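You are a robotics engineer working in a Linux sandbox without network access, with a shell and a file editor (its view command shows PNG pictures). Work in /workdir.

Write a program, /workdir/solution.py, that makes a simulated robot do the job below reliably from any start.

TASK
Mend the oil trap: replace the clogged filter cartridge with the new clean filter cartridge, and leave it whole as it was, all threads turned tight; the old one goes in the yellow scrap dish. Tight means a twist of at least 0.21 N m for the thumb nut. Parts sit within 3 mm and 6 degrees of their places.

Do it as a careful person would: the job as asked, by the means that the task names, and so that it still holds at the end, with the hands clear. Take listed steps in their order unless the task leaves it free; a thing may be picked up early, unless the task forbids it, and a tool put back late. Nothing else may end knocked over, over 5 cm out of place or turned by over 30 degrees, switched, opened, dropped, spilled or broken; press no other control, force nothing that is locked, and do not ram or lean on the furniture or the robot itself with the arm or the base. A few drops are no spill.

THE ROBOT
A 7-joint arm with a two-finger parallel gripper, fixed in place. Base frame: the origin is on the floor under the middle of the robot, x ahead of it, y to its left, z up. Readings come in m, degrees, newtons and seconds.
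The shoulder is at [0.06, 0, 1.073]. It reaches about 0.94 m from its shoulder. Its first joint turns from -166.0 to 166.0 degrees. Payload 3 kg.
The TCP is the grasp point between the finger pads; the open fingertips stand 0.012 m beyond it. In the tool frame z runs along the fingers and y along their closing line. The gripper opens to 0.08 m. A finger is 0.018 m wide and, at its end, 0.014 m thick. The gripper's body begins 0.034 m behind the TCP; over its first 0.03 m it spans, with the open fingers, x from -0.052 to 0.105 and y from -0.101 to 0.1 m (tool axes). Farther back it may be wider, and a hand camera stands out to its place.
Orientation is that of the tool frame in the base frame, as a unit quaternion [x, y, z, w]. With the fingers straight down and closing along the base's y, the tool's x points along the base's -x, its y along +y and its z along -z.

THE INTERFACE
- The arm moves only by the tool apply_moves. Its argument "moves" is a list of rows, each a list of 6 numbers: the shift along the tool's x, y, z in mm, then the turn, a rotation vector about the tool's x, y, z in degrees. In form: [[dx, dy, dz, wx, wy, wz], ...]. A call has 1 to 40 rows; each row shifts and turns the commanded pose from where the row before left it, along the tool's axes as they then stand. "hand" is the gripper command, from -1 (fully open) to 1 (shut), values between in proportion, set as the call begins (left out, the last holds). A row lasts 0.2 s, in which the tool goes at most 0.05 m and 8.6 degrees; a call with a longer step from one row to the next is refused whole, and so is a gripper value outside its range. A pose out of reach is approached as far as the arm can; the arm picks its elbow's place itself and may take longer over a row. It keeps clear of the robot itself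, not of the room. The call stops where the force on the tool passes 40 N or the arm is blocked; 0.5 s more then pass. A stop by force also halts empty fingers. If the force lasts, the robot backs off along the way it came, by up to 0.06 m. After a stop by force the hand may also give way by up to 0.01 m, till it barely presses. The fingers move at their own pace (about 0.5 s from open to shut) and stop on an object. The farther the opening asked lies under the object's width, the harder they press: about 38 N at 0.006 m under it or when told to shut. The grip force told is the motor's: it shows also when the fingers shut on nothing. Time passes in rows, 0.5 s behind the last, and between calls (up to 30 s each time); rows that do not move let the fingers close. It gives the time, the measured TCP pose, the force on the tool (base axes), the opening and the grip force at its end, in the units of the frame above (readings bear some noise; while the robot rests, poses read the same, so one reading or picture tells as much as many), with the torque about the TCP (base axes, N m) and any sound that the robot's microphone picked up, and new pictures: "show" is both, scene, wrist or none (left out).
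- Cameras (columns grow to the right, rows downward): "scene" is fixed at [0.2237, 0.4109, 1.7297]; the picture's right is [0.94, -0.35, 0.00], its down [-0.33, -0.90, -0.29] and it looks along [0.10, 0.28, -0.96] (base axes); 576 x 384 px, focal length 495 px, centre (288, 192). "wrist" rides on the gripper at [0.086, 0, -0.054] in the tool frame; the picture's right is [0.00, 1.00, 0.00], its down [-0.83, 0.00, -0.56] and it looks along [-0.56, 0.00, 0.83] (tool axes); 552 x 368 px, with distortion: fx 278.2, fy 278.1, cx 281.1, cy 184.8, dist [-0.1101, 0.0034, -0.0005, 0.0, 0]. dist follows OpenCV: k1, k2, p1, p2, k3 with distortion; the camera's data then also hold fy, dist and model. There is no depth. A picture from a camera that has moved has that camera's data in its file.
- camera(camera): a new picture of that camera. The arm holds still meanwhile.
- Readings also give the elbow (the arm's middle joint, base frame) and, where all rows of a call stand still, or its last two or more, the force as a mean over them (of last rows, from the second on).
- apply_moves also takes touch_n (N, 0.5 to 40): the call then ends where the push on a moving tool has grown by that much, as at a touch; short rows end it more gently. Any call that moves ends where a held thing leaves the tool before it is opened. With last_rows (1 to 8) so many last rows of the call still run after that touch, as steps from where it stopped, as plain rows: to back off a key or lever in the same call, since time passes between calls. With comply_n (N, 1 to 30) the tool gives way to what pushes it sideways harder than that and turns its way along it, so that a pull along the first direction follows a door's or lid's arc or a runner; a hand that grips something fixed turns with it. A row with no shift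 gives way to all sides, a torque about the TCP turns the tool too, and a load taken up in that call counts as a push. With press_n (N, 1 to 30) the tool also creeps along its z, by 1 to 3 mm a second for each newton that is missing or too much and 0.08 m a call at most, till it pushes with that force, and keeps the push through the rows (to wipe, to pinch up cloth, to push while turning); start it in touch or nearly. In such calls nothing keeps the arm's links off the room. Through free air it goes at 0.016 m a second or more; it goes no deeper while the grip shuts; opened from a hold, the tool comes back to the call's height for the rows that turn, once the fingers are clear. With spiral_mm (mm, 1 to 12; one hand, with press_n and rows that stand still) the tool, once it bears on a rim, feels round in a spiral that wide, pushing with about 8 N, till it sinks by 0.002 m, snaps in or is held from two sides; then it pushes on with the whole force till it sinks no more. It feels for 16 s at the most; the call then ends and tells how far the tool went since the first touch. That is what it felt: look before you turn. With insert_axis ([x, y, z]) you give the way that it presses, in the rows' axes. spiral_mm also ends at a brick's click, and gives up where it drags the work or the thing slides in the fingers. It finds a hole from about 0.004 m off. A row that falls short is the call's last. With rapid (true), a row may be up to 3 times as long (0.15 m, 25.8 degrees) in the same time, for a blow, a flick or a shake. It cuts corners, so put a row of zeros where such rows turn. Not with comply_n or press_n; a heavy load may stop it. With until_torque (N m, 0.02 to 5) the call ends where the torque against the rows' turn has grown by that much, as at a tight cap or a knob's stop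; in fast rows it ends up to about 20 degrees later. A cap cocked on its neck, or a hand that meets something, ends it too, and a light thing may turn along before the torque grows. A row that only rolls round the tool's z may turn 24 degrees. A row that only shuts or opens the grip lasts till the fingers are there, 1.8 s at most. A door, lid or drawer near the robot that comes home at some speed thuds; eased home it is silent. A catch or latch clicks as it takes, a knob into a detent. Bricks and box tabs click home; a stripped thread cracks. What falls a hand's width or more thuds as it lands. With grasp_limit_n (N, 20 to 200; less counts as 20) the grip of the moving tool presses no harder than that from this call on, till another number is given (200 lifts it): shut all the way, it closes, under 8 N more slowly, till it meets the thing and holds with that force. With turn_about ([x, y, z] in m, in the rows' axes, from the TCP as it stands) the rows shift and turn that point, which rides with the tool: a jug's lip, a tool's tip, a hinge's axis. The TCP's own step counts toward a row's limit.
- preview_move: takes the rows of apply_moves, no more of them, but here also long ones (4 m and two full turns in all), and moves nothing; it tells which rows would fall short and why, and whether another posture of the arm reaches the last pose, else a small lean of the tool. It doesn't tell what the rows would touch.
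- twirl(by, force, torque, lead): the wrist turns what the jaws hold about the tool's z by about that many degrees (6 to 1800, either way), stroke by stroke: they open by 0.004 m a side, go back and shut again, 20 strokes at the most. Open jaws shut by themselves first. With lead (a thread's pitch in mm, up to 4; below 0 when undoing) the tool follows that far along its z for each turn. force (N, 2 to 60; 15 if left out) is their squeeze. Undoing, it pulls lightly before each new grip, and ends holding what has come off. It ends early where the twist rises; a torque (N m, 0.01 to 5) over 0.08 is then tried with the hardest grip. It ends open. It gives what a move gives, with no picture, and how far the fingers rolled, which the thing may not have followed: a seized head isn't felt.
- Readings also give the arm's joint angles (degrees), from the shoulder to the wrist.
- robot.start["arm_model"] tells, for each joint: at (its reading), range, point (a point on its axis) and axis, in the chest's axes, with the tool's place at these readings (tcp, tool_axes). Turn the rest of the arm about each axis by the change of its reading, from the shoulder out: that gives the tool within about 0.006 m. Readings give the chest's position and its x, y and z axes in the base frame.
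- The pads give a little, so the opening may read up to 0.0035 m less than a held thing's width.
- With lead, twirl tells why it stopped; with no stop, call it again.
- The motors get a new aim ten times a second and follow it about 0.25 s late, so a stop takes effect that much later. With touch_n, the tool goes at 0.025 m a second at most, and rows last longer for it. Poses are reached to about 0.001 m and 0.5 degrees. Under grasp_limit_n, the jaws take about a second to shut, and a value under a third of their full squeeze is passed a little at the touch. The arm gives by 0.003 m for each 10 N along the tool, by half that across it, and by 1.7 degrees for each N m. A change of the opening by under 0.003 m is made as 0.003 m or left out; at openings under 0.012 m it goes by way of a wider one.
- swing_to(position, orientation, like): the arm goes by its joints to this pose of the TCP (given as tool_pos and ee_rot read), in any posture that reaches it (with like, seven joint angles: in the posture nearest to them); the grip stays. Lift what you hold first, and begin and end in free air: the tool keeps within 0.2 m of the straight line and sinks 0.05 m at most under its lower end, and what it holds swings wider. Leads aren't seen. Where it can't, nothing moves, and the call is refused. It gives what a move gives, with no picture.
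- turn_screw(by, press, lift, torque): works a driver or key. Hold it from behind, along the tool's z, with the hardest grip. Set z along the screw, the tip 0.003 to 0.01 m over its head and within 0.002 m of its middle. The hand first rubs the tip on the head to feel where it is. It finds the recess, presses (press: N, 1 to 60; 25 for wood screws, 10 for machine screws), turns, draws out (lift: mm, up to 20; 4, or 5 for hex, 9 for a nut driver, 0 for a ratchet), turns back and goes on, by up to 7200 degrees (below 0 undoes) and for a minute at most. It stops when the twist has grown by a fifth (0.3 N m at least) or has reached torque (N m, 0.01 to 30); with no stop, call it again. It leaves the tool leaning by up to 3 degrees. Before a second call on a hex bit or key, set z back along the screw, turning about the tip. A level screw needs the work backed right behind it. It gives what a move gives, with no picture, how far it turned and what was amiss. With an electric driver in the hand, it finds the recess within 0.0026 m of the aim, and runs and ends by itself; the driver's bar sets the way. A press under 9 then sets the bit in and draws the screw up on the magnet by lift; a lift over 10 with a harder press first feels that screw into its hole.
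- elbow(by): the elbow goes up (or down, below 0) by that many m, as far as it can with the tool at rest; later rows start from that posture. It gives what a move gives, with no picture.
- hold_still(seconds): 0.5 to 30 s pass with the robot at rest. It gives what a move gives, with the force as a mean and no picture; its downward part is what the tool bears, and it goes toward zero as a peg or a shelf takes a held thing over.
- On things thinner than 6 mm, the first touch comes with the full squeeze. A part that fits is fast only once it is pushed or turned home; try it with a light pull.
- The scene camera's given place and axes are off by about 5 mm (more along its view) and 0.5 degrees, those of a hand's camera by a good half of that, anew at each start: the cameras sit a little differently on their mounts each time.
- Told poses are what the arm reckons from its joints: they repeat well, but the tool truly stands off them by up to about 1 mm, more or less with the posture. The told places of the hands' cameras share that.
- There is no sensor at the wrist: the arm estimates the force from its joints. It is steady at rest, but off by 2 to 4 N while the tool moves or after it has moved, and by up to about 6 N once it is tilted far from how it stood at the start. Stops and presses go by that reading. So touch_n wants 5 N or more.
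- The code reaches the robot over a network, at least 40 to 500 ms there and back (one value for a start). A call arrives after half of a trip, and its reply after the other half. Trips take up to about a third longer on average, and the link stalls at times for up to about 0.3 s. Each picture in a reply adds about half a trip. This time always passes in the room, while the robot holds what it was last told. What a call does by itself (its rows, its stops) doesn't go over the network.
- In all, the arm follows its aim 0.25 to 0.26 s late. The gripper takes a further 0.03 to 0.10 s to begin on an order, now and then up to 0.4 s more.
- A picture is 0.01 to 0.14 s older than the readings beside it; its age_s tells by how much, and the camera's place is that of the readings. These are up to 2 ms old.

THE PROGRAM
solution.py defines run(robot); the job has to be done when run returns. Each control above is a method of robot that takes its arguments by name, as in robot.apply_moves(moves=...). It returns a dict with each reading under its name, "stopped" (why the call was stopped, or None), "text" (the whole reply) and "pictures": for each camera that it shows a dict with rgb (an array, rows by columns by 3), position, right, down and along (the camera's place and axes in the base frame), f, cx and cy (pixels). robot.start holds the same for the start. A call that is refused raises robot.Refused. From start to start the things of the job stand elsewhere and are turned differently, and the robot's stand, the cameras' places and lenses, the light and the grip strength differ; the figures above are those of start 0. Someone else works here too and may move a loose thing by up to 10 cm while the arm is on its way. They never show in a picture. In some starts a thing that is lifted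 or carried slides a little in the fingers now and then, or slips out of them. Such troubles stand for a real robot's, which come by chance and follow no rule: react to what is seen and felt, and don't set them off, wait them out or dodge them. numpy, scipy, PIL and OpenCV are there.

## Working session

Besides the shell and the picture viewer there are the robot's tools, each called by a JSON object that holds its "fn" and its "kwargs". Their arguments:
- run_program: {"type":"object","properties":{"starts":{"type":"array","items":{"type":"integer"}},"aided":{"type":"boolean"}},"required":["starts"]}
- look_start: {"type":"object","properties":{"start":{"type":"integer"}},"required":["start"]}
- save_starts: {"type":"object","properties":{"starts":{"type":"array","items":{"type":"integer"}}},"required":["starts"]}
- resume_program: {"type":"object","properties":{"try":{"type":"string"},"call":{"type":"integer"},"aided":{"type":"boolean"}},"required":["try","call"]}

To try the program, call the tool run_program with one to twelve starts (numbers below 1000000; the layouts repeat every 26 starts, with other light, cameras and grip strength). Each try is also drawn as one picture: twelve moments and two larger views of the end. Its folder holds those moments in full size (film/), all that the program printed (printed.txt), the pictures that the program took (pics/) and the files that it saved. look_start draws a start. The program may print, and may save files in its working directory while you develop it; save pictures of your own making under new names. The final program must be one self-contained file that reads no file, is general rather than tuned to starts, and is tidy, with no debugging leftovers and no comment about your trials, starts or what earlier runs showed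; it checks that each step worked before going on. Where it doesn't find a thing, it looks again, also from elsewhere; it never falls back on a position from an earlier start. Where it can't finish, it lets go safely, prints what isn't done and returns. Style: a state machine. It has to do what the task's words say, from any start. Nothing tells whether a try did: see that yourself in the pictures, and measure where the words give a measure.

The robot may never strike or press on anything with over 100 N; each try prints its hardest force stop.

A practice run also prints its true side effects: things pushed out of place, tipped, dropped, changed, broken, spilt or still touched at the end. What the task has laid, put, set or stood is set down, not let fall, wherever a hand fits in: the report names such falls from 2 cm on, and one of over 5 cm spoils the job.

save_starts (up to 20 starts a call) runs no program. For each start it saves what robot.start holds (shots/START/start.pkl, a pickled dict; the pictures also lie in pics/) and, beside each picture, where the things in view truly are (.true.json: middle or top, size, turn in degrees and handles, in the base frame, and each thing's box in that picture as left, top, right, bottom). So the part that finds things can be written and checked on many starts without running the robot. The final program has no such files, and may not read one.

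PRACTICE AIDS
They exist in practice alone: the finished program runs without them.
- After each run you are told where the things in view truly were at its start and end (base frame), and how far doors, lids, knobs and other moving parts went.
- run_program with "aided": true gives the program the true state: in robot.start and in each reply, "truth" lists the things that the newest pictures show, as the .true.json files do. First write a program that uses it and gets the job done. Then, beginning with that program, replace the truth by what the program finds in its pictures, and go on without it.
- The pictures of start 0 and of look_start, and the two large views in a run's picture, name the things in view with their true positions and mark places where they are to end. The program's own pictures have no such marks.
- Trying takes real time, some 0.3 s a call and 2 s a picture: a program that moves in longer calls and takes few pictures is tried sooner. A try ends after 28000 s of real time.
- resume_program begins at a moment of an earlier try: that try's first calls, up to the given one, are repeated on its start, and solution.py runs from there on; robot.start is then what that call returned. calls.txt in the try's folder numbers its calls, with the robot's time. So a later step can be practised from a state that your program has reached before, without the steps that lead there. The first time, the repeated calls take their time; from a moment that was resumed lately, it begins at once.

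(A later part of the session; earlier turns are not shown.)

{"fn": "run_program", "kwargs": {"starts": [560,561,562,563,564,565,566,567,568,569,570,571], "aided": true}}

```text
start 560: the program ran to its end; ended at 862 s after 444 calls; force stops 0; side effects: none; picture: runs/095_start560/film.png
truly, at the start (base frame, m): oil trap base middle [0.289, 0.762, 0.787], turned 25.0 degrees; clean filter cartridge middle [0.465, 0.68, 0.753], turned 125.0 degrees; trap bowl middle [0.289, 0.762, 0.788], turned 25.0 degrees; clamp bar middle [0.289, 0.762, 0.827], turned 25.0 degrees; thumb nut middle [0.238, 0.738, 0.84], turned 25.0 degrees; thumb nut middle [0.34, 0.785, 0.84], turned 25.0 degrees; clogged filter cartridge middle [0.289, 0.762, 0.78], turned 25.0 degrees; yellow scrap dish top [0.07, 0.785, 0.732], turned 0.0 degrees; parts board middle [0.26, 0.705, 0.727], turned 0.0 degrees
truly, at the end (base frame, m): oil trap base middle [0.289, 0.761, 0.787], turned 25.0 degrees; clean filter cartridge middle [0.289, 0.761, 0.78], turned 83.0 degrees; trap bowl middle [0.288, 0.761, 0.788], turned -55.0 degrees; clamp bar middle [0.289, 0.761, 0.827], turned 25.0 degrees; thumb nut middle [0.238, 0.738, 0.84], turned -140.0 degrees; thumb nut middle [0.34, 0.785, 0.84], turned -29.0 degrees; clogged filter cartridge middle [0.069, 0.781, 0.757], turned 16.0 degrees; yellow scrap dish top [0.07, 0.785, 0.732], turned 0.0 degrees; parts board middle [0.26, 0.705, 0.727], turned 0.0 degrees; scrap dish middle [0.07, 0.785, 0.74], turned 0.0 degrees; oil trap leaflet middle [0.261, 1.017, 0.853], turned 4.0 degrees; yellow toner plug middle [0.584, 0.742, 0.726], turned -180.0 degrees
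Trying to screw on the thumb nuts: the arm did not get where it was sent (stopped in row 8: the held thing left the tool; the commanded pose is now the measured one).
The oil trap is mended, and the clogged cartridge is in the scrap dish.
calls 444 sim 862s real 1176s cpu 51s

start 561: the program ran to its end; ended at 815 s after 421 calls; force stops 0; side effects: none; picture: runs/095_start561/film.png
truly, at the start (base frame, m): oil trap base middle [0.358, 0.683, 0.787], turned -14.0 degrees; clean filter cartridge middle [0.287, 0.541, 0.753], turned -119.0 degrees; trap bowl middle [0.358, 0.683, 0.788], turned -14.0 degrees; clamp bar middle [0.358, 0.683, 0.827], turned -14.0 degrees; thumb nut middle [0.304, 0.697, 0.84], turned -14.0 degrees; thumb nut middle [0.412, 0.669, 0.84], turned -14.0 degrees; clogged filter cartridge middle [0.358, 0.683, 0.78], turned -14.0 degrees; yellow scrap dish top [0.158, 0.685, 0.732], turned 171.0 degrees; parts board middle [0.262, 0.613, 0.727], turned -2.0 degrees; scrap dish middle [0.158, 0.685, 0.74], turned 171.0 degrees
truly, at the end (base frame, m): oil trap base middle [0.359, 0.683, 0.787], turned -15.0 degrees; clean filter cartridge middle [0.359, 0.683, 0.78], turned -58.0 degrees; trap bowl middle [0.359, 0.684, 0.788], turned 74.0 degrees; clamp bar middle [0.358, 0.684, 0.827], turned -15.0 degrees; thumb nut middle [0.305, 0.698, 0.84], turned -176.0 degrees; thumb nut middle [0.413, 0.669, 0.84], turned 90.0 degrees; clogged filter cartridge middle [0.158, 0.685, 0.757], turned 1.0 degrees; yellow scrap dish top [0.158, 0.685, 0.732], turned 171.0 degrees; parts board middle [0.262, 0.613, 0.727], turned -2.0 degrees; scrap dish middle [0.158, 0.685, 0.74], turned 171.0 degrees; oil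 trap leaflet middle [0.272, 0.932, 0.853], turned 4.0 degrees; yellow toner plug middle [0.584, 0.642, 0.726], turned -180.0 degrees; yellow toner plug middle [0.605, 0.702, 0.726], turned -180.0 degrees; purple toner plug middle [0.627, 0.642, 0.726], turned -180.0 degrees; purple toner plug middle [0.648, 0.702, 0.726], turned -180.0 degrees; red toner plug middle [0.669, 0.642, 0.726], turned -180.0 degrees
The oil trap is mended, and the clogged cartridge is in the scrap dish.
calls 421 sim 815s real 1170s cpu 42s

start 562: the program ran to its end; ended at 531 s after 229 calls; force stops 1, the hardest at 40 N; side effects: none; picture: runs/095_start562/film.png
truly, at the start (base frame, m): oil trap base middle [0.271, 0.58, 0.787], turned 6.0 degrees; clean filter cartridge middle [0.487, 0.657, 0.753], turned -83.0 degrees; trap bowl middle [0.271, 0.58, 0.788], turned 6.0 degrees; clamp bar middle [0.271, 0.58, 0.827], turned 6.0 degrees; thumb nut middle [0.216, 0.574, 0.84], turned 6.0 degrees; thumb nut middle [0.327, 0.586, 0.84], turned 6.0 degrees; clogged filter cartridge middle [0.271, 0.58, 0.78], turned 6.0 degrees; yellow scrap dish top [0.129, 0.736, 0.732], turned -1.0 degrees
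truly, at the end (base frame, m): oil trap base middle [0.272, 0.58, 0.787], turned 6.0 degrees; clean filter cartridge middle [0.486, 0.658, 0.753], turned -88.0 degrees; trap bowl middle [0.257, 0.701, 0.761], turned 10.0 degrees; clamp bar middle [0.387, 0.682, 0.734], turned -60.0 degrees; thumb nut middle [0.417, 0.532, 0.735], turned -111.0 degrees; thumb nut middle [0.527, 0.522, 0.735], turned -5.0 degrees; clogged filter cartridge middle [0.128, 0.734, 0.757], turned 0.0 degrees; yellow scrap dish top [0.129, 0.736, 0.732], turned -1.0 degrees; scrap dish middle [0.129, 0.736, 0.74], turned -1.0 degrees; purple face towel middle [-0.126, 0.75, 0.743], its own corners [[-0.204, 0.678, 0.728], [-0.047, 0.672, 0.739], [-0.055, 0.814, 0.753], [-0.182, 0.766, 0.763]], 29% lying open; white towel dish middle [-0.125, 0.75, 0.74], turned 0.0 degrees; parts board middle [0.318, 0.652, 0.727], turned -1.0 degrees
Trying to fit the clean cartridge: the clean cartridge does not come to rest at its place.
Trying to fit the clean cartridge: the clean cartridge does not come to rest at its place.
Trying to fit the clean cartridge: the clean cartridge does not come to rest at its place.
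Trying to fit the clean cartridge: the clean cartridge does not come to rest at its place.
Trying to fit the clean cartridge: the clean cartridge does not come to rest at its place.
Trying to fit the clean cartridge: the clean cartridge does not come to rest at its place.
Trying to fit the clean cartridge: the clean cartridge does not come to rest at its place.
Trying to fit the clean cartridge: the clean cartridge does not come to rest at its place.
Not done: fit the clean cartridge; gather the fallen parts; fit the bowl; fit the clamp bar; screw on the thumb nuts; tighten the thumb nuts; put the trap back; put the board back; check the work.
calls 229 sim 531s real 609s cpu 32s

start 563: the program ran to its end; ended at 768 s after 419 calls; force stops 0; side effects: none; picture: runs/095_start563/film.png
truly, at the start (base frame, m): oil trap base middle [0.339, 0.714, 0.787], turned 27.0 degrees; clean filter cartridge middle [0.588, 0.585, 0.753], turned 166.0 degrees; trap bowl middle [0.339, 0.714, 0.788], turned 27.0 degrees; clamp bar middle [0.339, 0.714, 0.827], turned 27.0 degrees; thumb nut middle [0.289, 0.688, 0.84], turned 27.0 degrees; thumb nut middle [0.389, 0.739, 0.84], turned 27.0 degrees; clogged filter cartridge middle [0.339, 0.714, 0.78], turned 27.0 degrees; yellow scrap dish top [0.144, 0.722, 0.732], turned 4.0 degrees; parts board middle [0.34, 0.656, 0.727], turned 4.0 degrees
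truly, at the end (base frame, m): oil trap base middle [0.339, 0.713, 0.787], turned 27.0 degrees; clean filter cartridge middle [0.339, 0.713, 0.78], turned -118.0 degrees; trap bowl middle [0.338, 0.713, 0.788], turned 57.0 degrees; clamp bar middle [0.339, 0.713, 0.827], turned 27.0 degrees; thumb nut middle [0.289, 0.687, 0.84], turned -135.0 degrees; thumb nut middle [0.389, 0.739, 0.84], turned -107.0 degrees; clogged filter cartridge middle [0.145, 0.719, 0.757], turned 18.0 degrees; yellow scrap dish top [0.144, 0.722, 0.732], turned 4.0 degrees; parts board middle [0.34, 0.656, 0.727], turned 4.0 degrees; scrap dish middle [0.144, 0.722, 0.74], turned 4.0 degrees; oil trap leaflet middle [0.348, 0.978, 0.853], turned 3.0 degrees
The oil trap is mended, and the clogged cartridge is in the scrap dish.
calls 419 sim 768s real 1081s cpu 37s

start 564: the program ran to its end; ended at 967 s after 443 calls; force stops 0; side effects: none; picture: runs/095_start564/film.png
truly, at the start (base frame, m): oil trap base middle [0.241, 0.7, 0.787], turned -29.0 degrees; clean filter cartridge middle [0.485, 0.679, 0.753], turned -95.0 degrees; trap bowl middle [0.241, 0.7, 0.788], turned -29.0 degrees; clamp bar middle [0.241, 0.7, 0.827], turned -29.0 degrees; thumb nut middle [0.192, 0.728, 0.84], turned -29.0 degrees; thumb nut middle [0.29, 0.673, 0.84], turned -29.0 degrees; clogged filter cartridge middle [0.241, 0.7, 0.78], turned -29.0 degrees; yellow scrap dish top [0.069, 0.846, 0.732], turned -2.0 degrees
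truly, at the end (base frame, m): oil trap base middle [0.243, 0.701, 0.787], turned -30.0 degrees; clean filter cartridge middle [0.243, 0.701, 0.78], turned -86.0 degrees; trap bowl middle [0.243, 0.701, 0.788], turned -30.0 degrees; clamp bar middle [0.243, 0.7, 0.827], turned -30.0 degrees; thumb nut middle [0.194, 0.729, 0.84], turned 153.0 degrees; thumb nut middle [0.292, 0.673, 0.84], turned -69.0 degrees; clogged filter cartridge middle [0.069, 0.828, 0.757], turned 115.0 degrees; yellow scrap dish top [0.069, 0.847, 0.732], turned -2.0 degrees; parts board middle [0.256, 0.76, 0.727], turned -2.0 degrees; scrap dish middle [0.069, 0.847, 0.74], turned -2.0 degrees
Trying to fit the clamp bar: something is in the way of the hand.
Trying to fit the clamp bar: the hand cannot get at the clamp bar.
The oil trap is mended, and the clogged cartridge is in the scrap dish.
calls 443 sim 965s real 1256s cpu 39s

start 565: the program ran to its end; ended at 922 s after 418 calls; force stops 0; side effects: none; picture: runs/095_start565/film.png
truly, at the start (base frame, m): oil trap base middle [0.354, 0.68, 0.787], turned 37.0 degrees; clean filter cartridge middle [0.538, 0.716, 0.753], turned -4.0 degrees; trap bowl middle [0.354, 0.68, 0.788], turned 37.0 degrees; clamp bar middle [0.354, 0.68, 0.827], turned 37.0 degrees; thumb nut middle [0.309, 0.646, 0.84], turned 37.0 degrees; thumb nut middle [0.398, 0.713, 0.84], turned 37.0 degrees; clogged filter cartridge middle [0.354, 0.68, 0.78], turned 37.0 degrees; yellow scrap dish top [0.163, 0.798, 0.732], turned -4.0 degrees
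truly, at the end (base frame, m): oil trap base middle [0.353, 0.678, 0.787], turned 34.0 degrees; clean filter cartridge middle [0.353, 0.679, 0.78], turned 3.0 degrees; trap bowl middle [0.353, 0.679, 0.788], turned 104.0 degrees; clamp bar middle [0.352, 0.679, 0.827], turned 34.0 degrees; thumb nut middle [0.307, 0.647, 0.84], turned -144.0 degrees; thumb nut middle [0.399, 0.71, 0.84], turned -86.0 degrees; clogged filter cartridge middle [0.162, 0.788, 0.757], turned 54.0 degrees; yellow scrap dish top [0.163, 0.798, 0.732], turned -4.0 degrees; parts board middle [0.346, 0.704, 0.727], turned -4.0 degrees; scrap dish middle [0.163, 0.798, 0.74], turned -4.0 degrees; oil trap leaflet middle [0.317, 1.002, 0.853], turned 4.0 degrees
The oil trap is mended, and the clogged cartridge is in the scrap dish.
calls 418 sim 921s real 1223s cpu 38s

start 566: the program ran to its end; ended at 933 s after 433 calls; force stops 0; side effects: none; picture: runs/095_start566/film.png
truly, at the start (base frame, m): oil trap base middle [0.457, 0.666, 0.787], turned 14.0 degrees; clean filter cartridge middle [0.555, 0.537, 0.753], turned 138.0 degrees; trap bowl middle [0.457, 0.666, 0.788], turned 14.0 degrees; clamp bar middle [0.457, 0.666, 0.827], turned 14.0 degrees; thumb nut middle [0.403, 0.652, 0.84], turned 14.0 degrees; thumb nut middle [0.511, 0.679, 0.84], turned 14.0 degrees; clogged filter cartridge middle [0.457, 0.666, 0.78], turned 14.0 degrees; yellow scrap dish top [0.229, 0.599, 0.732], turned -146.0 degrees; scrap dish middle [0.229, 0.599, 0.74], turned -146.0 degrees; parts board middle [0.31, 0.605, 0.727], turned 0.0 degrees
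truly, at the end (base frame, m): oil trap base middle [0.457, 0.666, 0.787], turned 14.0 degrees; clean filter cartridge middle [0.457, 0.666, 0.78], turned -161.0 degrees; trap bowl middle [0.458, 0.666, 0.788], turned 84.0 degrees; clamp bar middle [0.458, 0.666, 0.827], turned 14.0 degrees; thumb nut middle [0.403, 0.652, 0.84], turned -93.0 degrees; thumb nut middle [0.512, 0.679, 0.84], turned -17.0 degrees; clogged filter cartridge middle [0.23, 0.599, 0.757], turned 29.0 degrees; yellow scrap dish top [0.229, 0.599, 0.732], turned -146.0 degrees; parts board middle [0.31, 0.605, 0.727], turned 0.0 degrees; scrap dish middle [0.229, 0.599, 0.74], turned -146.0 degrees; yellow toner plug middle [0.634, 0.642, 0.726], turned -180.0 degrees; yellow toner plug middle [0.655, 0.702, 0.726], turned -180.0 degrees; purple toner plug middle [0.677, 0.642, 0.726], turned -180.0 degrees; purple toner plug middle [0.698, 0.702, 0.726], turned -180.0 degrees; red toner plug middle [0.719, 0.642, 0.726], turned -180.0 degrees; oil trap leaflet middle [0.233, 0.936, 0.853], turned 17.0 degrees
The oil trap is mended, and the clogged cartridge is in the scrap dish.
calls 433 sim 932s real 1245s cpu 38s

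start 567: the program ran to its end; ended at 890 s after 427 calls; force stops 0; side effects: none; picture: runs/095_start567/film.png
truly, at the start (base frame, m): oil trap base middle [0.403, 0.566, 0.787], turned 14.0 degrees; clean filter cartridge middle [0.279, 0.454, 0.753], turned 54.0 degrees; trap bowl middle [0.403, 0.566, 0.788], turned 14.0 degrees; clamp bar middle [0.403, 0.566, 0.827], turned 14.0 degrees; thumb nut middle [0.349, 0.552, 0.84], turned 14.0 degrees; thumb nut middle [0.457, 0.579, 0.84], turned 14.0 degrees; clogged filter cartridge middle [0.403, 0.566, 0.78], turned 14.0 degrees; yellow scrap dish top [0.145, 0.456, 0.732], turned -16.0 degrees; scrap dish middle [0.145, 0.456, 0.74], turned -16.0 degrees; purple face towel middle [-0.176, 0.6, 0.743], its own corners [[-0.254, 0.528, 0.728], [-0.097, 0.522, 0.739], [-0.105, 0.664, 0.753], [-0.232, 0.616, 0.763]], 29% lying open; oil trap leaflet middle [0.15, 0.803, 0.853], turned 4.0 degrees; white towel dish middle [-0.175, 0.6, 0.74], turned 0.0 degrees; parts board middle [0.276, 0.502, 0.727], turned 4.0 degrees
truly, at the end (base frame, m): oil trap base middle [0.405, 0.566, 0.787], turned 9.0 degrees; clean filter cartridge middle [0.405, 0.566, 0.78], turned -6.0 degrees; trap bowl middle [0.406, 0.566, 0.788], turned -61.0 degrees; clamp bar middle [0.406, 0.567, 0.827], turned 9.0 degrees; thumb nut middle [0.35, 0.558, 0.84], turned -78.0 degrees; thumb nut middle [0.46, 0.575, 0.84], turned -32.0 degrees; clogged filter cartridge middle [0.142, 0.457, 0.757], turned 26.0 degrees; yellow scrap dish top [0.145, 0.456, 0.732], turned -16.0 degrees; parts board middle [0.276, 0.502, 0.727], turned 4.0 degrees; scrap dish middle [0.145, 0.456, 0.74], turned -16.0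 degrees; yellow toner plug middle [0.584, 0.542, 0.726], turned -180.0 degrees; yellow toner plug middle [0.606, 0.602, 0.726], turned 180.0 degrees; purple toner plug middle [0.627, 0.542, 0.726], turned -180.0 degrees; purple toner plug middle [0.648, 0.602, 0.726], turned 180.0 degrees; oil trap leaflet middle [0.15, 0.803, 0.853], turned 4.0 degrees; red toner plug middle [0.669, 0.542, 0.726], turned -180.0 degrees
Trying to put the clogged cartridge in the scrap dish: the arm did not get where it was sent (stopped in row 4: the held thing left the tool; the commanded pose is now the measured one).
The oil trap is mended, and the clogged cartridge is in the scrap dish.
calls 427 sim 889s real 1212s cpu 39s

start 568: the program ran to its end; ended at 279 s after 61 calls; force stops 0; side effects: none; picture: runs/095_start568/film.png
truly, at the start (base frame, m): oil trap base middle [0.42, 0.641, 0.787], turned -5.0 degrees; clean filter cartridge middle [0.612, 0.679, 0.753], turned -132.0 degrees; trap bowl middle [0.42, 0.641, 0.788], turned -5.0 degrees; clamp bar middle [0.42, 0.641, 0.827], turned -5.0 degrees; thumb nut middle [0.364, 0.647, 0.84], turned -5.0 degrees; thumb nut middle [0.476, 0.636, 0.84], turned -5.0 degrees; clogged filter cartridge middle [0.42, 0.641, 0.78], turned -5.0 degrees; yellow scrap dish top [0.332, 0.759, 0.732], turned -90.0 degrees; parts board middle [0.434, 0.67, 0.727], turned 0.0 degrees
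truly, at the end (base frame, m): oil trap base middle [0.379, 0.605, 0.787], turned -14.0 degrees; clean filter cartridge middle [0.597, 0.709, 0.753], turned -149.0 degrees; trap bowl middle [0.379, 0.605, 0.788], turned -14.0 degrees; clamp bar middle [0.379, 0.605, 0.827], turned -14.0 degrees; thumb nut middle [0.325, 0.618, 0.84], turned -14.0 degrees; thumb nut middle [0.434, 0.592, 0.84], turned -14.0 degrees; clogged filter cartridge middle [0.379, 0.605, 0.78], turned -14.0 degrees; yellow scrap dish top [0.31, 0.734, 0.732], turned -99.0 degrees; parts board middle [0.398, 0.631, 0.727], turned -9.0 degrees; yellow toner plug middle [0.734, 0.692, 0.726], turned -180.0 degrees; scrap dish middle [0.31, 0.734, 0.74], turned -99.0 degrees; purple toner plug middle [0.777, 0.692, 0.726], turned -180.0 degrees; yellow toner plug middle [0.756, 0.752, 0.726], turned 180.0 degrees; purple toner plug middle [0.798, 0.752, 0.726], turned 180.0 degrees; red toner plug middle [0.819, 0.692, 0.726], turned -180.0 degrees; red toner plug middle [0.84, 0.752, 0.726], turned 180.0 degrees
Trying to stand the clean cartridge within reach: the hand cannot get at the clean cartridge.
Trying to stand the clean cartridge within reach: the hand cannot get at the clean cartridge.
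Trying to stand the clean cartridge within reach: the hand cannot get at the clean cartridge.
Trying to stand the clean cartridge within reach: the hand cannot get at the clean cartridge.
Trying to stand the clean cartridge within reach: the hand cannot get at the clean cartridge.
Trying to stand the clean cartridge within reach: the hand cannot get at the clean cartridge.
Trying to stand the clean cartridge within reach: the hand cannot get at the clean cartridge.
Trying to stand the clean cartridge within reach: the hand cannot get at the clean cartridge.
Not done: stand the clean cartridge within reach; bring the trap within reach; take off the thumb nuts; take off the clamp bar; take off the bowl; put the clogged cartridge in the scrap dish; fit the clean cartridge; gather the fallen parts; fit the bowl; fit the clamp bar; screw on the thumb nuts; tighten the thumb nuts; put the trap back; put the board back; check the work.
calls 61 sim 279s real 417s cpu 164s

start 569: the program ran to its end; ended at 753 s after 417 calls; force stops 0; side effects: none; picture: runs/095_start569/film.png
truly, at the start (base frame, m): oil trap base middle [0.379, 0.703, 0.787], turned -3.0 degrees; clean filter cartridge middle [0.477, 0.559, 0.753], turned -130.0 degrees; trap bowl middle [0.379, 0.703, 0.788], turned -3.0 degrees; clamp bar middle [0.379, 0.703, 0.827], turned -3.0 degrees; thumb nut middle [0.323, 0.706, 0.84], turned -3.0 degrees; thumb nut middle [0.435, 0.7, 0.84], turned -3.0 degrees; clogged filter cartridge middle [0.379, 0.703, 0.78], turned -3.0 degrees; yellow scrap dish top [0.187, 0.7, 0.732], turned -1.0 degrees
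truly, at the end (base frame, m): oil trap base middle [0.381, 0.7, 0.787], turned -7.0 degrees; clean filter cartridge middle [0.381, 0.7, 0.78], turned -90.0 degrees; trap bowl middle [0.381, 0.7, 0.788], turned 24.0 degrees; clamp bar middle [0.381, 0.7, 0.827], turned -7.0 degrees; thumb nut middle [0.325, 0.707, 0.84], turned -157.0 degrees; thumb nut middle [0.437, 0.693, 0.84], turned -119.0 degrees; clogged filter cartridge middle [0.187, 0.701, 0.757], turned 11.0 degrees; yellow scrap dish top [0.187, 0.7, 0.732], turned -1.0 degrees; parts board middle [0.375, 0.617, 0.727], turned -1.0 degrees; scrap dish middle [0.187, 0.7, 0.74], turned -1.0 degrees; oil trap leaflet middle [0.284, 0.924, 0.853], turned -7.0 degrees; yellow toner plug middle [0.684, 0.642, 0.726], turned -180.0 degrees
The oil trap is mended, and the clogged cartridge is in the scrap dish.
calls 417 sim 753s real 1115s cpu 37s

start 570: the program ran to its end; ended at 885 s after 397 calls; force stops 0; side effects: none; picture: runs/095_start570/film.png
truly, at the start (base frame, m): oil trap base middle [0.243, 0.685, 0.787], turned -20.0 degrees; clean filter cartridge middle [0.44, 0.648, 0.753], turned 71.0 degrees; trap bowl middle [0.243, 0.685, 0.788], turned -20.0 degrees; clamp bar middle [0.243, 0.685, 0.827], turned -20.0 degrees; thumb nut middle [0.19, 0.703, 0.84], turned -20.0 degrees; thumb nut middle [0.295, 0.666, 0.84], turned -20.0 degrees; clogged filter cartridge middle [0.243, 0.685, 0.78], turned -20.0 degrees; yellow scrap dish top [0.047, 0.793, 0.732], turned 0.0 degrees; parts board middle [0.237, 0.711, 0.727], turned 0.0 degrees; scrap dish middle [0.047, 0.793, 0.74], turned 0.0 degrees
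truly, at the end (base frame, m): oil trap base middle [0.243, 0.683, 0.787], turned -20.0 degrees; clean filter cartridge middle [0.243, 0.683, 0.78], turned 86.0 degrees; trap bowl middle [0.242, 0.682, 0.788], turned -10.0 degrees; clamp bar middle [0.242, 0.683, 0.827], turned -20.0 degrees; thumb nut middle [0.19, 0.702, 0.84], turned -178.0 degrees; thumb nut middle [0.295, 0.663, 0.84], turned -96.0 degrees; clogged filter cartridge middle [0.05, 0.794, 0.757], turned -3.0 degrees; yellow scrap dish top [0.047, 0.793, 0.732], turned 0.0 degrees; parts board middle [0.236, 0.712, 0.727], turned 0.0 degrees; scrap dish middle [0.047, 0.793, 0.74], turned 0.0 degrees
The oil trap is mended, and the clogged cartridge is in the scrap dish.
calls 397 sim 884s real 1155s cpu 36s

start 571: the program ran to its end; ended at 738 s after 403 calls; force stops 0; side effects: none; picture: runs/095_start571/film.png
truly, at the start (base frame, m): oil trap base middle [0.261, 0.606, 0.787], turned 34.0 degrees; clean filter cartridge middle [0.488, 0.582, 0.753], turned -1.0 degrees; trap bowl middle [0.261, 0.606, 0.788], turned 34.0 degrees; clamp bar middle [0.261, 0.606, 0.827], turned 34.0 degrees; thumb nut middle [0.214, 0.575, 0.84], turned 34.0 degrees; thumb nut middle [0.308, 0.637, 0.84], turned 34.0 degrees; clogged filter cartridge middle [0.261, 0.606, 0.78], turned 34.0 degrees; yellow scrap dish top [0.061, 0.729, 0.732], turned 1.0 degrees; scrap dish middle [0.061, 0.729, 0.74], turned 1.0 degrees; purple face towel middle [-0.176, 0.75, 0.743], its own corners [[-0.254, 0.678, 0.728], [-0.097, 0.672, 0.739], [-0.105, 0.814, 0.753], [-0.232, 0.766, 0.763]], 29% lying open; white towel dish middle [-0.175, 0.75, 0.74], turned 0.0 degrees; parts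 board middle [0.252, 0.651, 0.727], turned 1.0 degrees
truly, at the end (base frame, m): oil trap base middle [0.265, 0.606, 0.787], turned 28.0 degrees; clean filter cartridge middle [0.265, 0.606, 0.78], turned 71.0 degrees; trap bowl middle [0.265, 0.605, 0.788], turned 98.0 degrees; clamp bar middle [0.265, 0.606, 0.827], turned 28.0 degrees; thumb nut middle [0.215, 0.579, 0.84], turned -17.0 degrees; thumb nut middle [0.314, 0.632, 0.84], turned -89.0 degrees; clogged filter cartridge middle [0.065, 0.729, 0.757], turned 53.0 degrees; yellow scrap dish top [0.061, 0.729, 0.732], turned 1.0 degrees; parts board middle [0.251, 0.651, 0.727], turned 1.0 degrees; scrap dish middle [0.061, 0.729, 0.74], turned 1.0 degrees
The oil trap is mended, and the clogged cartridge is in the scrap dish.
calls 403 sim 738s real 1067s cpu 36s
```

```bash
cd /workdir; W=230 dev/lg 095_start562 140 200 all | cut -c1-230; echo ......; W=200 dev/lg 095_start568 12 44
```

```text
[140 278] . apply 1 [0. 0. 0. 0. 0. 0.] {'hand': -0.92, gl: 200} -> [256.3 700.8 777.3] F [0.1, 1.3, 0.6] w 0.0772
[141 280] . apply 6 [ 0.5 -0. -102.7 0. 0. 0. ] {} -> [256.6 700.9 879.5] F [0.0, 0.5, 0.9] w 0.0772
[142 280] spot bowl 1.37 [1.37] err [-0. 0.1 0. ]
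[142 280] let_go bowl err [-0. 0.1 0. ]
[142 280] ===== SCRAP_CLOGGED
[143 281] . apply 1 [0. 0. 0. 0. 0. 0.] {'hand': -0.3, gl: 200} -> [256.6 701. 879.5] F [-0.1, 0.5, 0.9] w 0.0523
[144 283] . apply 4 [ 80.2 -92.5 0. -0. -0.3 4.6] {} -> [270.7 578.9 880. ] F [-0.7, 1.0, -0.6] w 0.0523
[145 283] spot oil trap 1.15 [1.15] err [-0.5 -0.3 -0.5] dyaw 0.4
[146 284] . apply 1 [-0.8 0. 0. -0. 0.1 0.1] {} -> [272. 580.1 880.3] F [-0.6, 0.4, -0.7] w 0.0523
[147 288] . apply 18 [ 0.3 0.2 84.1 -0.2 -0. 0.1] {'touch_n': 11} -> [271. 580. 797.] F [-0.3, 0.7, -0.4] w 0.0523
[148 289] . apply 1 [0. 0. 0. 0. 0. 0.] {'hand': 1.0, gl: 25} -> [271. 580. 797.1] F [-0.5, 0.5, -0.4] w 0.0377
[148 289] clasp clogged cartridge w 0.0377 err [-0.9 0.2 0. ] tool-err [0.6 0.8 0. ] local [-0.2 -0.1 42.1]
[149 291] . apply 8 [ 0. 0.1 -30. 0. 0. 0. ] {'touch_n': 13} -> [271.6 580.5 827.5] F [-0.3, 0.1, 0.4] w 0.0374
[150 294] . apply 12 [ 2.2 210.6 -82.3 -0.1 -0. 5.3] {} -> [129. 734.3 910. ] F [-0.8, 0.3, -0.4] w 0.0374
[151 294] see_held clogged cartridge None [1.1, 1.1] err [0.4 0.6 0.3] tilt 0.4/0 tool-err [-0.7 0.2 -0.3] local [-0.7 -0.3 41.7]
[151 294] spot scrap dish 0.92 [0.92] err [-0.6 -2.9 0. ] tilt 0.0/None dyaw -0.2
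[152 296] . apply 1 [ 1. -0.8 -0. -0.2 0.4 0.1] {} -> [127.8 732.8 910. ] F [-1.2, 0.8, -1.1] w 0.0374
[153 303] . apply 38 [ -1.6 -1.1 145.3 -0.1 -0.1 -0.1] {'touch_n': 7} -> [128.1 734.4 774.1] F [-0.8, 0.5, 1.1] w 0.0374 ["stopped in row 36: the force on the tool changed by as much as was asked; the commanded pose now lies on th
[153 303] lower clogged cartridge above 0.4 err [ 0.4 -0.4 0.4] tilt 0.1/1 tool-err [-0. -0.5 -0.4] local [-0.7 -0.3 41.7]
[154 304] . apply 1 [0. 0. 0. 0. 0. 0.] {'hand': -0.3, gl: 200} -> [128.1 734. 774. ] F [-1.1, 0.5, 0.6] w 0.0515
[155 306] . apply 7 [ 1.1 0.8 -106.4 0. 0. 0. ] {} -> [128.1 733.9 880.1] F [0.3, 0.9, -0.3] w 0.0515
[156 306] spot clogged cartridge 1.27 [1.27] err [ 0. -0.1 0. ]
[156 306] let_go clogged cartridge err [ 0. -0.1 0. ]
[156 306] ===== FIT_CLEAN
[157 308] . apply 1 [0. 0. 0. 0. 0. 0.] {'hand': -0.3, gl: 200} -> [128.1 733.9 880.1] F [0.3, 0.7, -0.1] w 0.0515
[158 310] . apply 11 [ -62. -343.2 -1.8 0.8 -0.3 -62.8] {} -> [486.2 658. 880.4] F [-0.3, 0.4, 0.1] w 0.0515
[159 310] spot clean cartridge 1.36 [1.36] err [ 0.1 0.1 -0. ]
[160 311] . apply 1 [ 1.1 -0.3 -0. 0.1 -0. 0.2] {} -> [487.4 657.3 880.7] F [-0.5, 0.2, -0.2] w 0.0515
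[161 316] . apply 24 [ 0.1 0.2 111.5 0. -0. -0. ] {'touch_n': 11} -> [487.6 656.7 769.6] F [1.0, 0.7, -0.8] w 0.0515
[163 318] . apply 1 [0. 0. 0. 0. 0. 0.] {'hand': 1.0, gl: 25} -> [489. 657.1 770.4] F [0.3, 1.1, -0.6] w 0.0377 ['stopped in row 1: the force on the tool passed its limit at 40 N (the readings are from after the stop); the command
[163 318] clasp clean cartridge w 0.0377 err [-0.2 -0.1 -2. ] tool-err [0.1 0.2 2. ] local [-0.8 -0.1 42.4]
[164 321] !! TRUE clean cartridge in hand [-206.9 -96.3 140.9 -0.5] [0.486, 0.658, 0.753] 0 -88.0
[164 321] . apply 15 [ 119.7 187.7 -139.5 0. -0.2 57. ] {} -> [269.9 578.6 909.5] F [-0.4, 0.1, 0.8] w 0.0377
[165 321] see_held clean cartridge None [0.98, 0.29, 0.26, 0.44] err [-215.4 -78.8 139.1] tilt 0.5/0 tool-err [ 206.9 96.3 -140.9] local [-0.8 -0.1 42.4]
[165 321] spot oil trap 1.18 [1.18] err [-0.6 -0.3 -0.5] dyaw 0.4
[166 323] !! TRUE clean cartridge in hand [-206.9 -98.2 139.7 -0.3] [0.486, 0.658, 0.753] 0 -88.0
[166 323] . apply 1 [-0.5 -0.1 0. -0.2 0.2 -0. ] {} -> [269.5 579.3 909.2] F [-0.7, 0.1, 0.7] w 0.0377
[167 323] !! TRUE clean cartridge in hand [-208. -96.6 137.6 -0.4] [0.486, 0.658, 0.753] 0 -88.0
[167 323] . apply 1 [-0.8 -1.1 -0.7 -0.2 0.2 0.2] {} -> [271.1 579.4 909.9] F [-0.9, 0.1, 0.6] w 0.0377
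[168 328] !! TRUE clean cartridge in hand [-207. -96.2 52.8 -0.4] [0.486, 0.658, 0.753] 0 -88.0
[168 328] . apply 18 [ 0.1 -0.3 84.5 0.1 -0.2 -0.1] {'touch_n': 11} -> [271.3 579.7 824.6] F [0.0, 0.6, 0.8] w 0.0377
[169 328] see_held clean cartridge None [0.16, 0.16, 0.49] err [-214.3 -77.7 54.2] tilt 0.4/0 tool-err [207. 96.2 -52.8] local [-0.8 -0.1 42.4]
[169 328] spot oil trap 1.10 [1.1] err [-0.6 -0.2 -0.5] dyaw 0.4
[170 329] . apply 1 [ 0.3 -0. 0. 0.1 -0.1 -0.1] {} -> [270.9 579.8 824.6] F [-0.1, 0.7, 0.3] w 0.0377
[171 332] !! TRUE clean cartridge in hand [-207. -96.5 19.1 -0.1] [0.486, 0.658, 0.753] 0 -88.0
[171 332] . apply 16 [ 0.2 -0.3 36.4 -0. 0. -0. ] {'touch_n': 7} -> [270.9 579.2 789.5] F [0.9, 1.0, 0.4] w 0.0377
[171 332] lower clean cartridge above -7.9 err [-214.6 -78.2 19.1] tilt 0.1/0 tool-err [207. 96.5 -19.1] local [-0.8 -0.1 42.4]
[172 338] !! TRUE clean cartridge in hand [-207.1 -96.6 138.7 -0.1] [0.486, 0.658, 0.753] 0 -88.0
[172 338] . apply 26 [ -0.1 0.2 -120.9 0. 0. 0. ] {'touch_n': 22} -> [270.9 578.9 909.1] F [-0.4, 0.9, 0.3] w 0.0377
[173 340] !! TRUE clean cartridge in hand [-291.6 -270.9 138.7 -0.1] [0.486, 0.658, 0.753] 0 -88.0
[173 340] . apply 5 [132.9 103.3 -0.5 -0.1 0.1 -15. ] {} -> [105.6 539.3 909.3] F [-0.7, 1.1, 0.0] w 0.0377
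[174 341] !! TRUE clean cartridge in hand [-289. -270.1 139. -0.1] [0.486, 0.658, 0.753] 0 -88.0
[174 341] . apply 1 [-1.6 -0.2 -1.1 -0.1 0. 0.1] {} -> [107.8 541.7 910.5] F [-0.9, 0.6, -0.2] w 0.0377
[175 341] see_held clean cartridge None [0.13, 0.19, 0.28] err [-377.9 -115.6 140.1] tilt 0.1/0 tool-err [ 289. 270.1 -139. ] local [-0.8 -0.1 42.4]
[176 342] . apply 1 [ 0.8 0.3 0. 0. -0. -0. ] {} -> [106.7 540.7 910.4] F [-0.6, 0.6, -0.1] w 0.0377
[177 350] !! TRUE clean cartridge in hand [-289.9 -270.4 -10. -0.1] [0.486, 0.658, 0.753] 0 -88.0
[177 350] . apply 39 [ 0.1 -0.5 149. 0. -0. -0. ] {'touch_n': 7} -> [106.5 541.4 761.5] F [-1.4, -0.2, -0.2] w 0.0377
[177 350] lower clean cartridge above -8.9 err [-379.2 -115.9 -8.9] tilt 0.1/0 tool-err [289.9 270.4 10. ] local [-0.8 -0.1 42.4]
[177 350] PRINT Trying to fit the clean cartridge: the clean cartridge does not come to rest at its place.
[177 350] ===== RECOVER
[178 357] !! TRUE clean cartridge in hand [-290. -271. 140.4 -0.1] [0.486, 0.658, 0.753] 0 -88.0
[178 357] . apply 31 [ -0. 0.7 -148.9 0. 0. 0. ] {'touch_n': 22} -> [106.5 541.3 911.9] F [-1.8, -0.4, -0.6] w 0.0377
[178 357] ===== FIT_CLEAN
[179 359] !! TRUE clean cartridge in hand [-354.7 -69.9 141.2 -0.4] [0.486, 0.658, 0.753] 0 -88.0
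[179 359] . apply 6 [-60.4 37. 0.9 0.1 -0.2 41.4] {} -> [126.5 610.5 910.8] F [-0.7, 1.7, 0.1] w 0.0377
[180 359] see_held clean cartridge None [0.44, 0.44, 0.42] err [-358.7 -47.3 140.4] tilt 0.4/0 tool-err [ 354.7 69.9 -141.2] local [-0.8 -0.1 42.4]
[181 360] . apply 1 [ 0.1 0.3 -0. -0.2 0. 0.1] {} -> [126.4 610.5 910.9] F [-0.9, 1.9, -0.7] w 0.0377
[182 369] !! TRUE clean cartridge in hand [-355.6 -69.7 -9.4 -0.2] [0.486, 0.658, 0.753] 0 -88.0
[182 369] . apply 39 [ 0. -0.3 149.3 0.1 -0. -0.1] {'touch_n': 7} -> [125.9 611.5 761.8] F [-0.5, 0.4, -0.8] w 0.0377
[182 369] lower clean cartridge above -8.6 err [-359.4 -46.2 -8.6] tilt 0.2/0 tool-err [355.6 69.7 9.4] local [-0.8 -0.1 42.4]
[182 369] PRINT Trying to fit the clean cartridge: the clean cartridge does not come to rest at its place.
[182 369] ===== RECOVER
[183 376] !! TRUE clean cartridge in hand [-355.9 -70. 140.6 -0.2] [0.486, 0.658, 0.753] 0 -88.0
[183 376] . apply 31 [ 0.2 0.9 -148.7 0. 0. 0. ] {'touch_n': 22} -> [125.9 610.8 911.8] F [0.1, 1.0, -0.8] w 0.0377
[183 376] ===== FIT_CLEAN
[184 377] !! TRUE clean cartridge in hand [-462.9 -19.2 141.9 -0.3] [0.486, 0.658, 0.753] 0 -88.0
[184 377] . apply 5 [111.6 -96.6 0.3 0.2 -0. -6.4] {} -> [ 56.9 479.5 910.3] F [0.4, 0.4, 0.0] w 0.0377
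[185 378] !! TRUE clean cartridge in hand [-463.6 -21.5 141.4 -0.2] [0.486, 0.658, 0.753] 0 -88.0
[185 378] . apply 1 [ 0. 1.6 -0.1 -0.1 0.2 0.1] {} -> [ 55.5 481.6 910.9] F [0.4, 0.3, 0.0] w 0.0377
[186 378] see_held clean cartridge None [0.08, 0.25, 0.44] err [-429.7 -176.1 140.5] tilt 0.2/0 tool-err [ 463.6 21.5 -141.4] local [-0.8 -0.1 42.4]
[187 379] !! TRUE clean cartridge in hand [-463.2 -21.3 139. -0.4] [0.486, 0.658, 0.753] 0 -88.0
[187 379] . apply 1 [-0.2 -0.5 -0. -0.1 0. 0. ] {} -> [ 56.8 481.4 910.6] F [-0.1, 0.3, 0.2] w 0.0377
[188 388] !! TRUE clean cartridge in hand [-463.2 -21.8 -13.1 -0.2] [0.486, 0.658, 0.753] 0 -88.0
[188 388] . apply 40 [ 0.3 -0.7 155.8 0.2 -0.1 -0. ] {'touch_n': 7} -> [ 56.1 482. 756.4] F [1.6, 0.6, 1.0] w 0.0377
[189 388] . apply 1 [ 0. -0. 1.4 0. 0. 0. ] {'touch_n': 7} -> [ 56. 481.9 754.3] F [1.2, 0.8, 0.9] w 0.0377
[189 388] lower clean cartridge above -8.1 err [-429.2 -175.8 -16.1] tilt 0.2/0 tool-err [463.4 21.8 15.2] local [-0.8 -0.1 42.4]
[189 388] PRINT Trying to fit the clean cartridge: the clean cartridge does not come to rest at its place.
[189 388] ===== RECOVER
[190 396] !! TRUE clean cartridge in hand [-463.3 -21.6 141.8 -0.2] [0.486, 0.658, 0.753] 0 -88.0
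[190 396] . apply 33 [ -0.3 -0.1 -156.2 0. -0. -0. ] {'touch_n': 22} -> [ 55.8 481.7 911.3] F [-0.6, -1.2, -0.5] w 0.0377
[190 396] ===== FIT_CLEAN
[191 398] !! TRUE clean cartridge in hand [-193.4 203.1 139.1 -0.5] [0.486, 0.658, 0.753] 0 -88.0
[191 398] . apply 7 [-217.1 -73. 0.7 -0.2 0.1 26.8] {} -> [286.7 460.6 910.3] F [-1.4, -0.1, -1.0] w 0.0377
[192 398] see_held clean cartridge None [0.1, 0.1, 0.18] err [-198.6 -197.4 139.9] tilt 0.5/0 tool-err [ 193.4 -203.1 -139.1] local [-0.8 -0.1 42.4]
[193 399] . apply 1 [ 0.3 0.3 0. 0. -0.2 -0. ] {} -> [286. 461.7 910.4] F [-1.5, -0.1, -0.8] w 0.0377
[194 408] !! TRUE clean cartridge in hand [-191.9 202.3 -17.4 -0.3] [0.486, 0.658, 0.753] 0 -88.0
[194 408] . apply 40 [ -0. -0.5 157. -0.1 -0. 0. ] {'touch_n': 7} -> [286.9 462. 753.4] F [0.6, 1.3, -0.1] w 0.0377
[194 408] lower clean cartridge above -9.0 err [-198.3 -196.1 -17. ] tilt 0.3/0 tool-err [ 191.9 -202.3 17.4] local [-0.8 -0.1 42.4]
[194 408] PRINT Trying to fit the clean cartridge: the clean cartridge does not come to rest at its place.
[194 408] ===== RECOVER
[195 415] !! TRUE clean cartridge in hand [-192.1 203.1 139.4 -0.3] [0.486, 0.658, 0.753] 0 -88.0
[195 415] . apply 33 [ -0. -0.3 -157.1 0. 0. 0. ] {'touch_n': 22} -> [286.7 461.5 910.2] F [-0.4, 0.4, -1.4] w 0.0377
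[195 415] ===== FIT_CLEAN
[196 416] !! TRUE clean cartridge in hand [-100. 212.7 141.4 -0.2] [0.486, 0.658, 0.753] 0 -88.0
[196 416] . apply 2 [-69.2 3.8 -0.1 -0.3 -0. 6.7] {} -> [355.6 461. 910.6] F [-1.1, 0.9, 0.7] w 0.0377
[197 416] see_held clean cartridge None [0.12, 0.14, 0.27] err [-129.6 -197. 140.2] tilt 0.2/0 tool-err [ 100. -212.7 -141.4] local [-0.8 -0.1 42.4]
[198 417] . apply 1 [-0.2 0.2 0. 0.1 -0. 0.1] {} -> [355.6 460.8 910.4] F [-0.7, 0.9, 0.4] w 0.0377
[199 426] !! TRUE clean cartridge in hand [-97.8 213.8 -13.9 -0.2] [0.486, 0.658, 0.753] 0 -88.0
[199 426] . apply 40 [ -0.1 -0.2 155.6 0.1 0. 0.1] {'touch_n': 7} -> [355.7 461.9 755. ] F [1.1, -0.1, -0.7] w 0.0377
[200 427] . apply 1 [-0. -0. 1.4 0. -0. 0. ] {'touch_n': 7} -> [355.7 461.8 754. ] F [1.0, 0.1, -0.2] w 0.0377
[200 427] lower clean cartridge above -8.4 err [-129.5 -196.2 -16.4] tilt 0.2/0 tool-err [ 97.8 -213.9 14.9] local [-0.8 -0.1 42.4]
[200 427] PRINT Trying to fit the clean cartridge: the clean cartridge does not come to rest at its place.
[200 427] ===== RECOVER
......
[12 29] spot oil trap 0.86 [0.86, 0.86] err [-1.6 1.7 -6.9] dyaw -0.5
[12 29] calibrate True [2.19, 3.6, -5.05, -0.19, -0.23, -0.08] err [-1. 0.4 -0.5] dyaw -0.5
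[12 29] ===== READY_CARTRIDGE
[14 37] spot clean cartridge 1.24 [1.24] err [-0.3 0. -0. ]
[17 41] spot clean cartridge 1.46 [1.46] err [-0.5 0.4 -0. ]
[19 50] !! TRUE clean cartridge at rest [ 7.5 96.6 0. 0. ] [0.619, 0.776, 0.753] 0 -141.0
[23 55] spot clean cartridge 1.22 [0.0, 0.34, 0.32, 0.0, 0.28, 1.22] err [-0.5 -0.8 -0. ]
[23 55] PRINT Trying to stand the clean cartridge within reach: the hand cannot get at the clean cartridge.
[23 55] ===== RECOVER
[24 58] ===== READY_CARTRIDGE
[26 61] spot clean cartridge 1.19 [1.19] err [-0.4 -0.7 -0. ]
[28 64] spot oil trap 0.88 [0.88] err [-1. -0. -0.5] dyaw -0.5
[28 64] seek oil trap err [-1. -0. -0.5] dyaw -0.5
[34 85] !! TRUE scrap dish at rest [-21.6 -25. -0. 0. ] None None -99.0
[34 85] !! TRUE oil trap at rest [-40. -36. 0.5 -0. ] [0.379, 0.605, 0.787] 0 -14.0
[34 85] !! TRUE clean cartridge at rest [-21.6 -66.3 0. 0. ] [0.597, 0.709, 0.753] 0 -149.0
[34 85] !! TRUE clogged cartridge at rest [-40. -36. -0. -0.] [0.379, 0.605, 0.78] 0 -14.0
[34 85] !! TRUE bowl at rest [-40. -36. -0. -0.] [0.379, 0.605, 0.788] 0 -14.0
[34 85] !! TRUE clamp bar at rest [-40. -36. -0. -0.] [0.379, 0.605, 0.827] 0 -14.0
[34 85] !! TRUE first nut at rest [-38.3 -28.3 -0.5 -0. ] [0.325, 0.618, 0.84] 0 -14.0
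[34 85] !! TRUE second nut at rest [-40.8 -43.6 -0.5 -0. ] [0.434, 0.592, 0.84] 0 -14.0
[39 99] spot oil trap 0.90 [0.0, 0.14, 0.9] err [-0.5 -0.2 -0.5] dyaw -0.1
[39 99] seek oil trap err [-0.5 -0.2 -0.5] dyaw -0.1
[41 104] spot clean cartridge 1.26 [1.26] err [-1.3 0.4 -0. ]
[41 104] seek clean cartridge err [-1.3 0.4 -0. ]
[41 104] PRINT Trying to stand the clean cartridge within reach: the hand cannot get at the clean cartridge.
[41 104] ===== RECOVER
[42 127] ===== READY_CARTRIDGE
[44 129] spot clean cartridge 1.20 [1.2] err [-0.7 -0.5 -0. ]
[44 129] PRINT Trying to stand the clean cartridge within reach: the hand cannot get at the clean cartridge.
[44 129] ===== RECOVER
```

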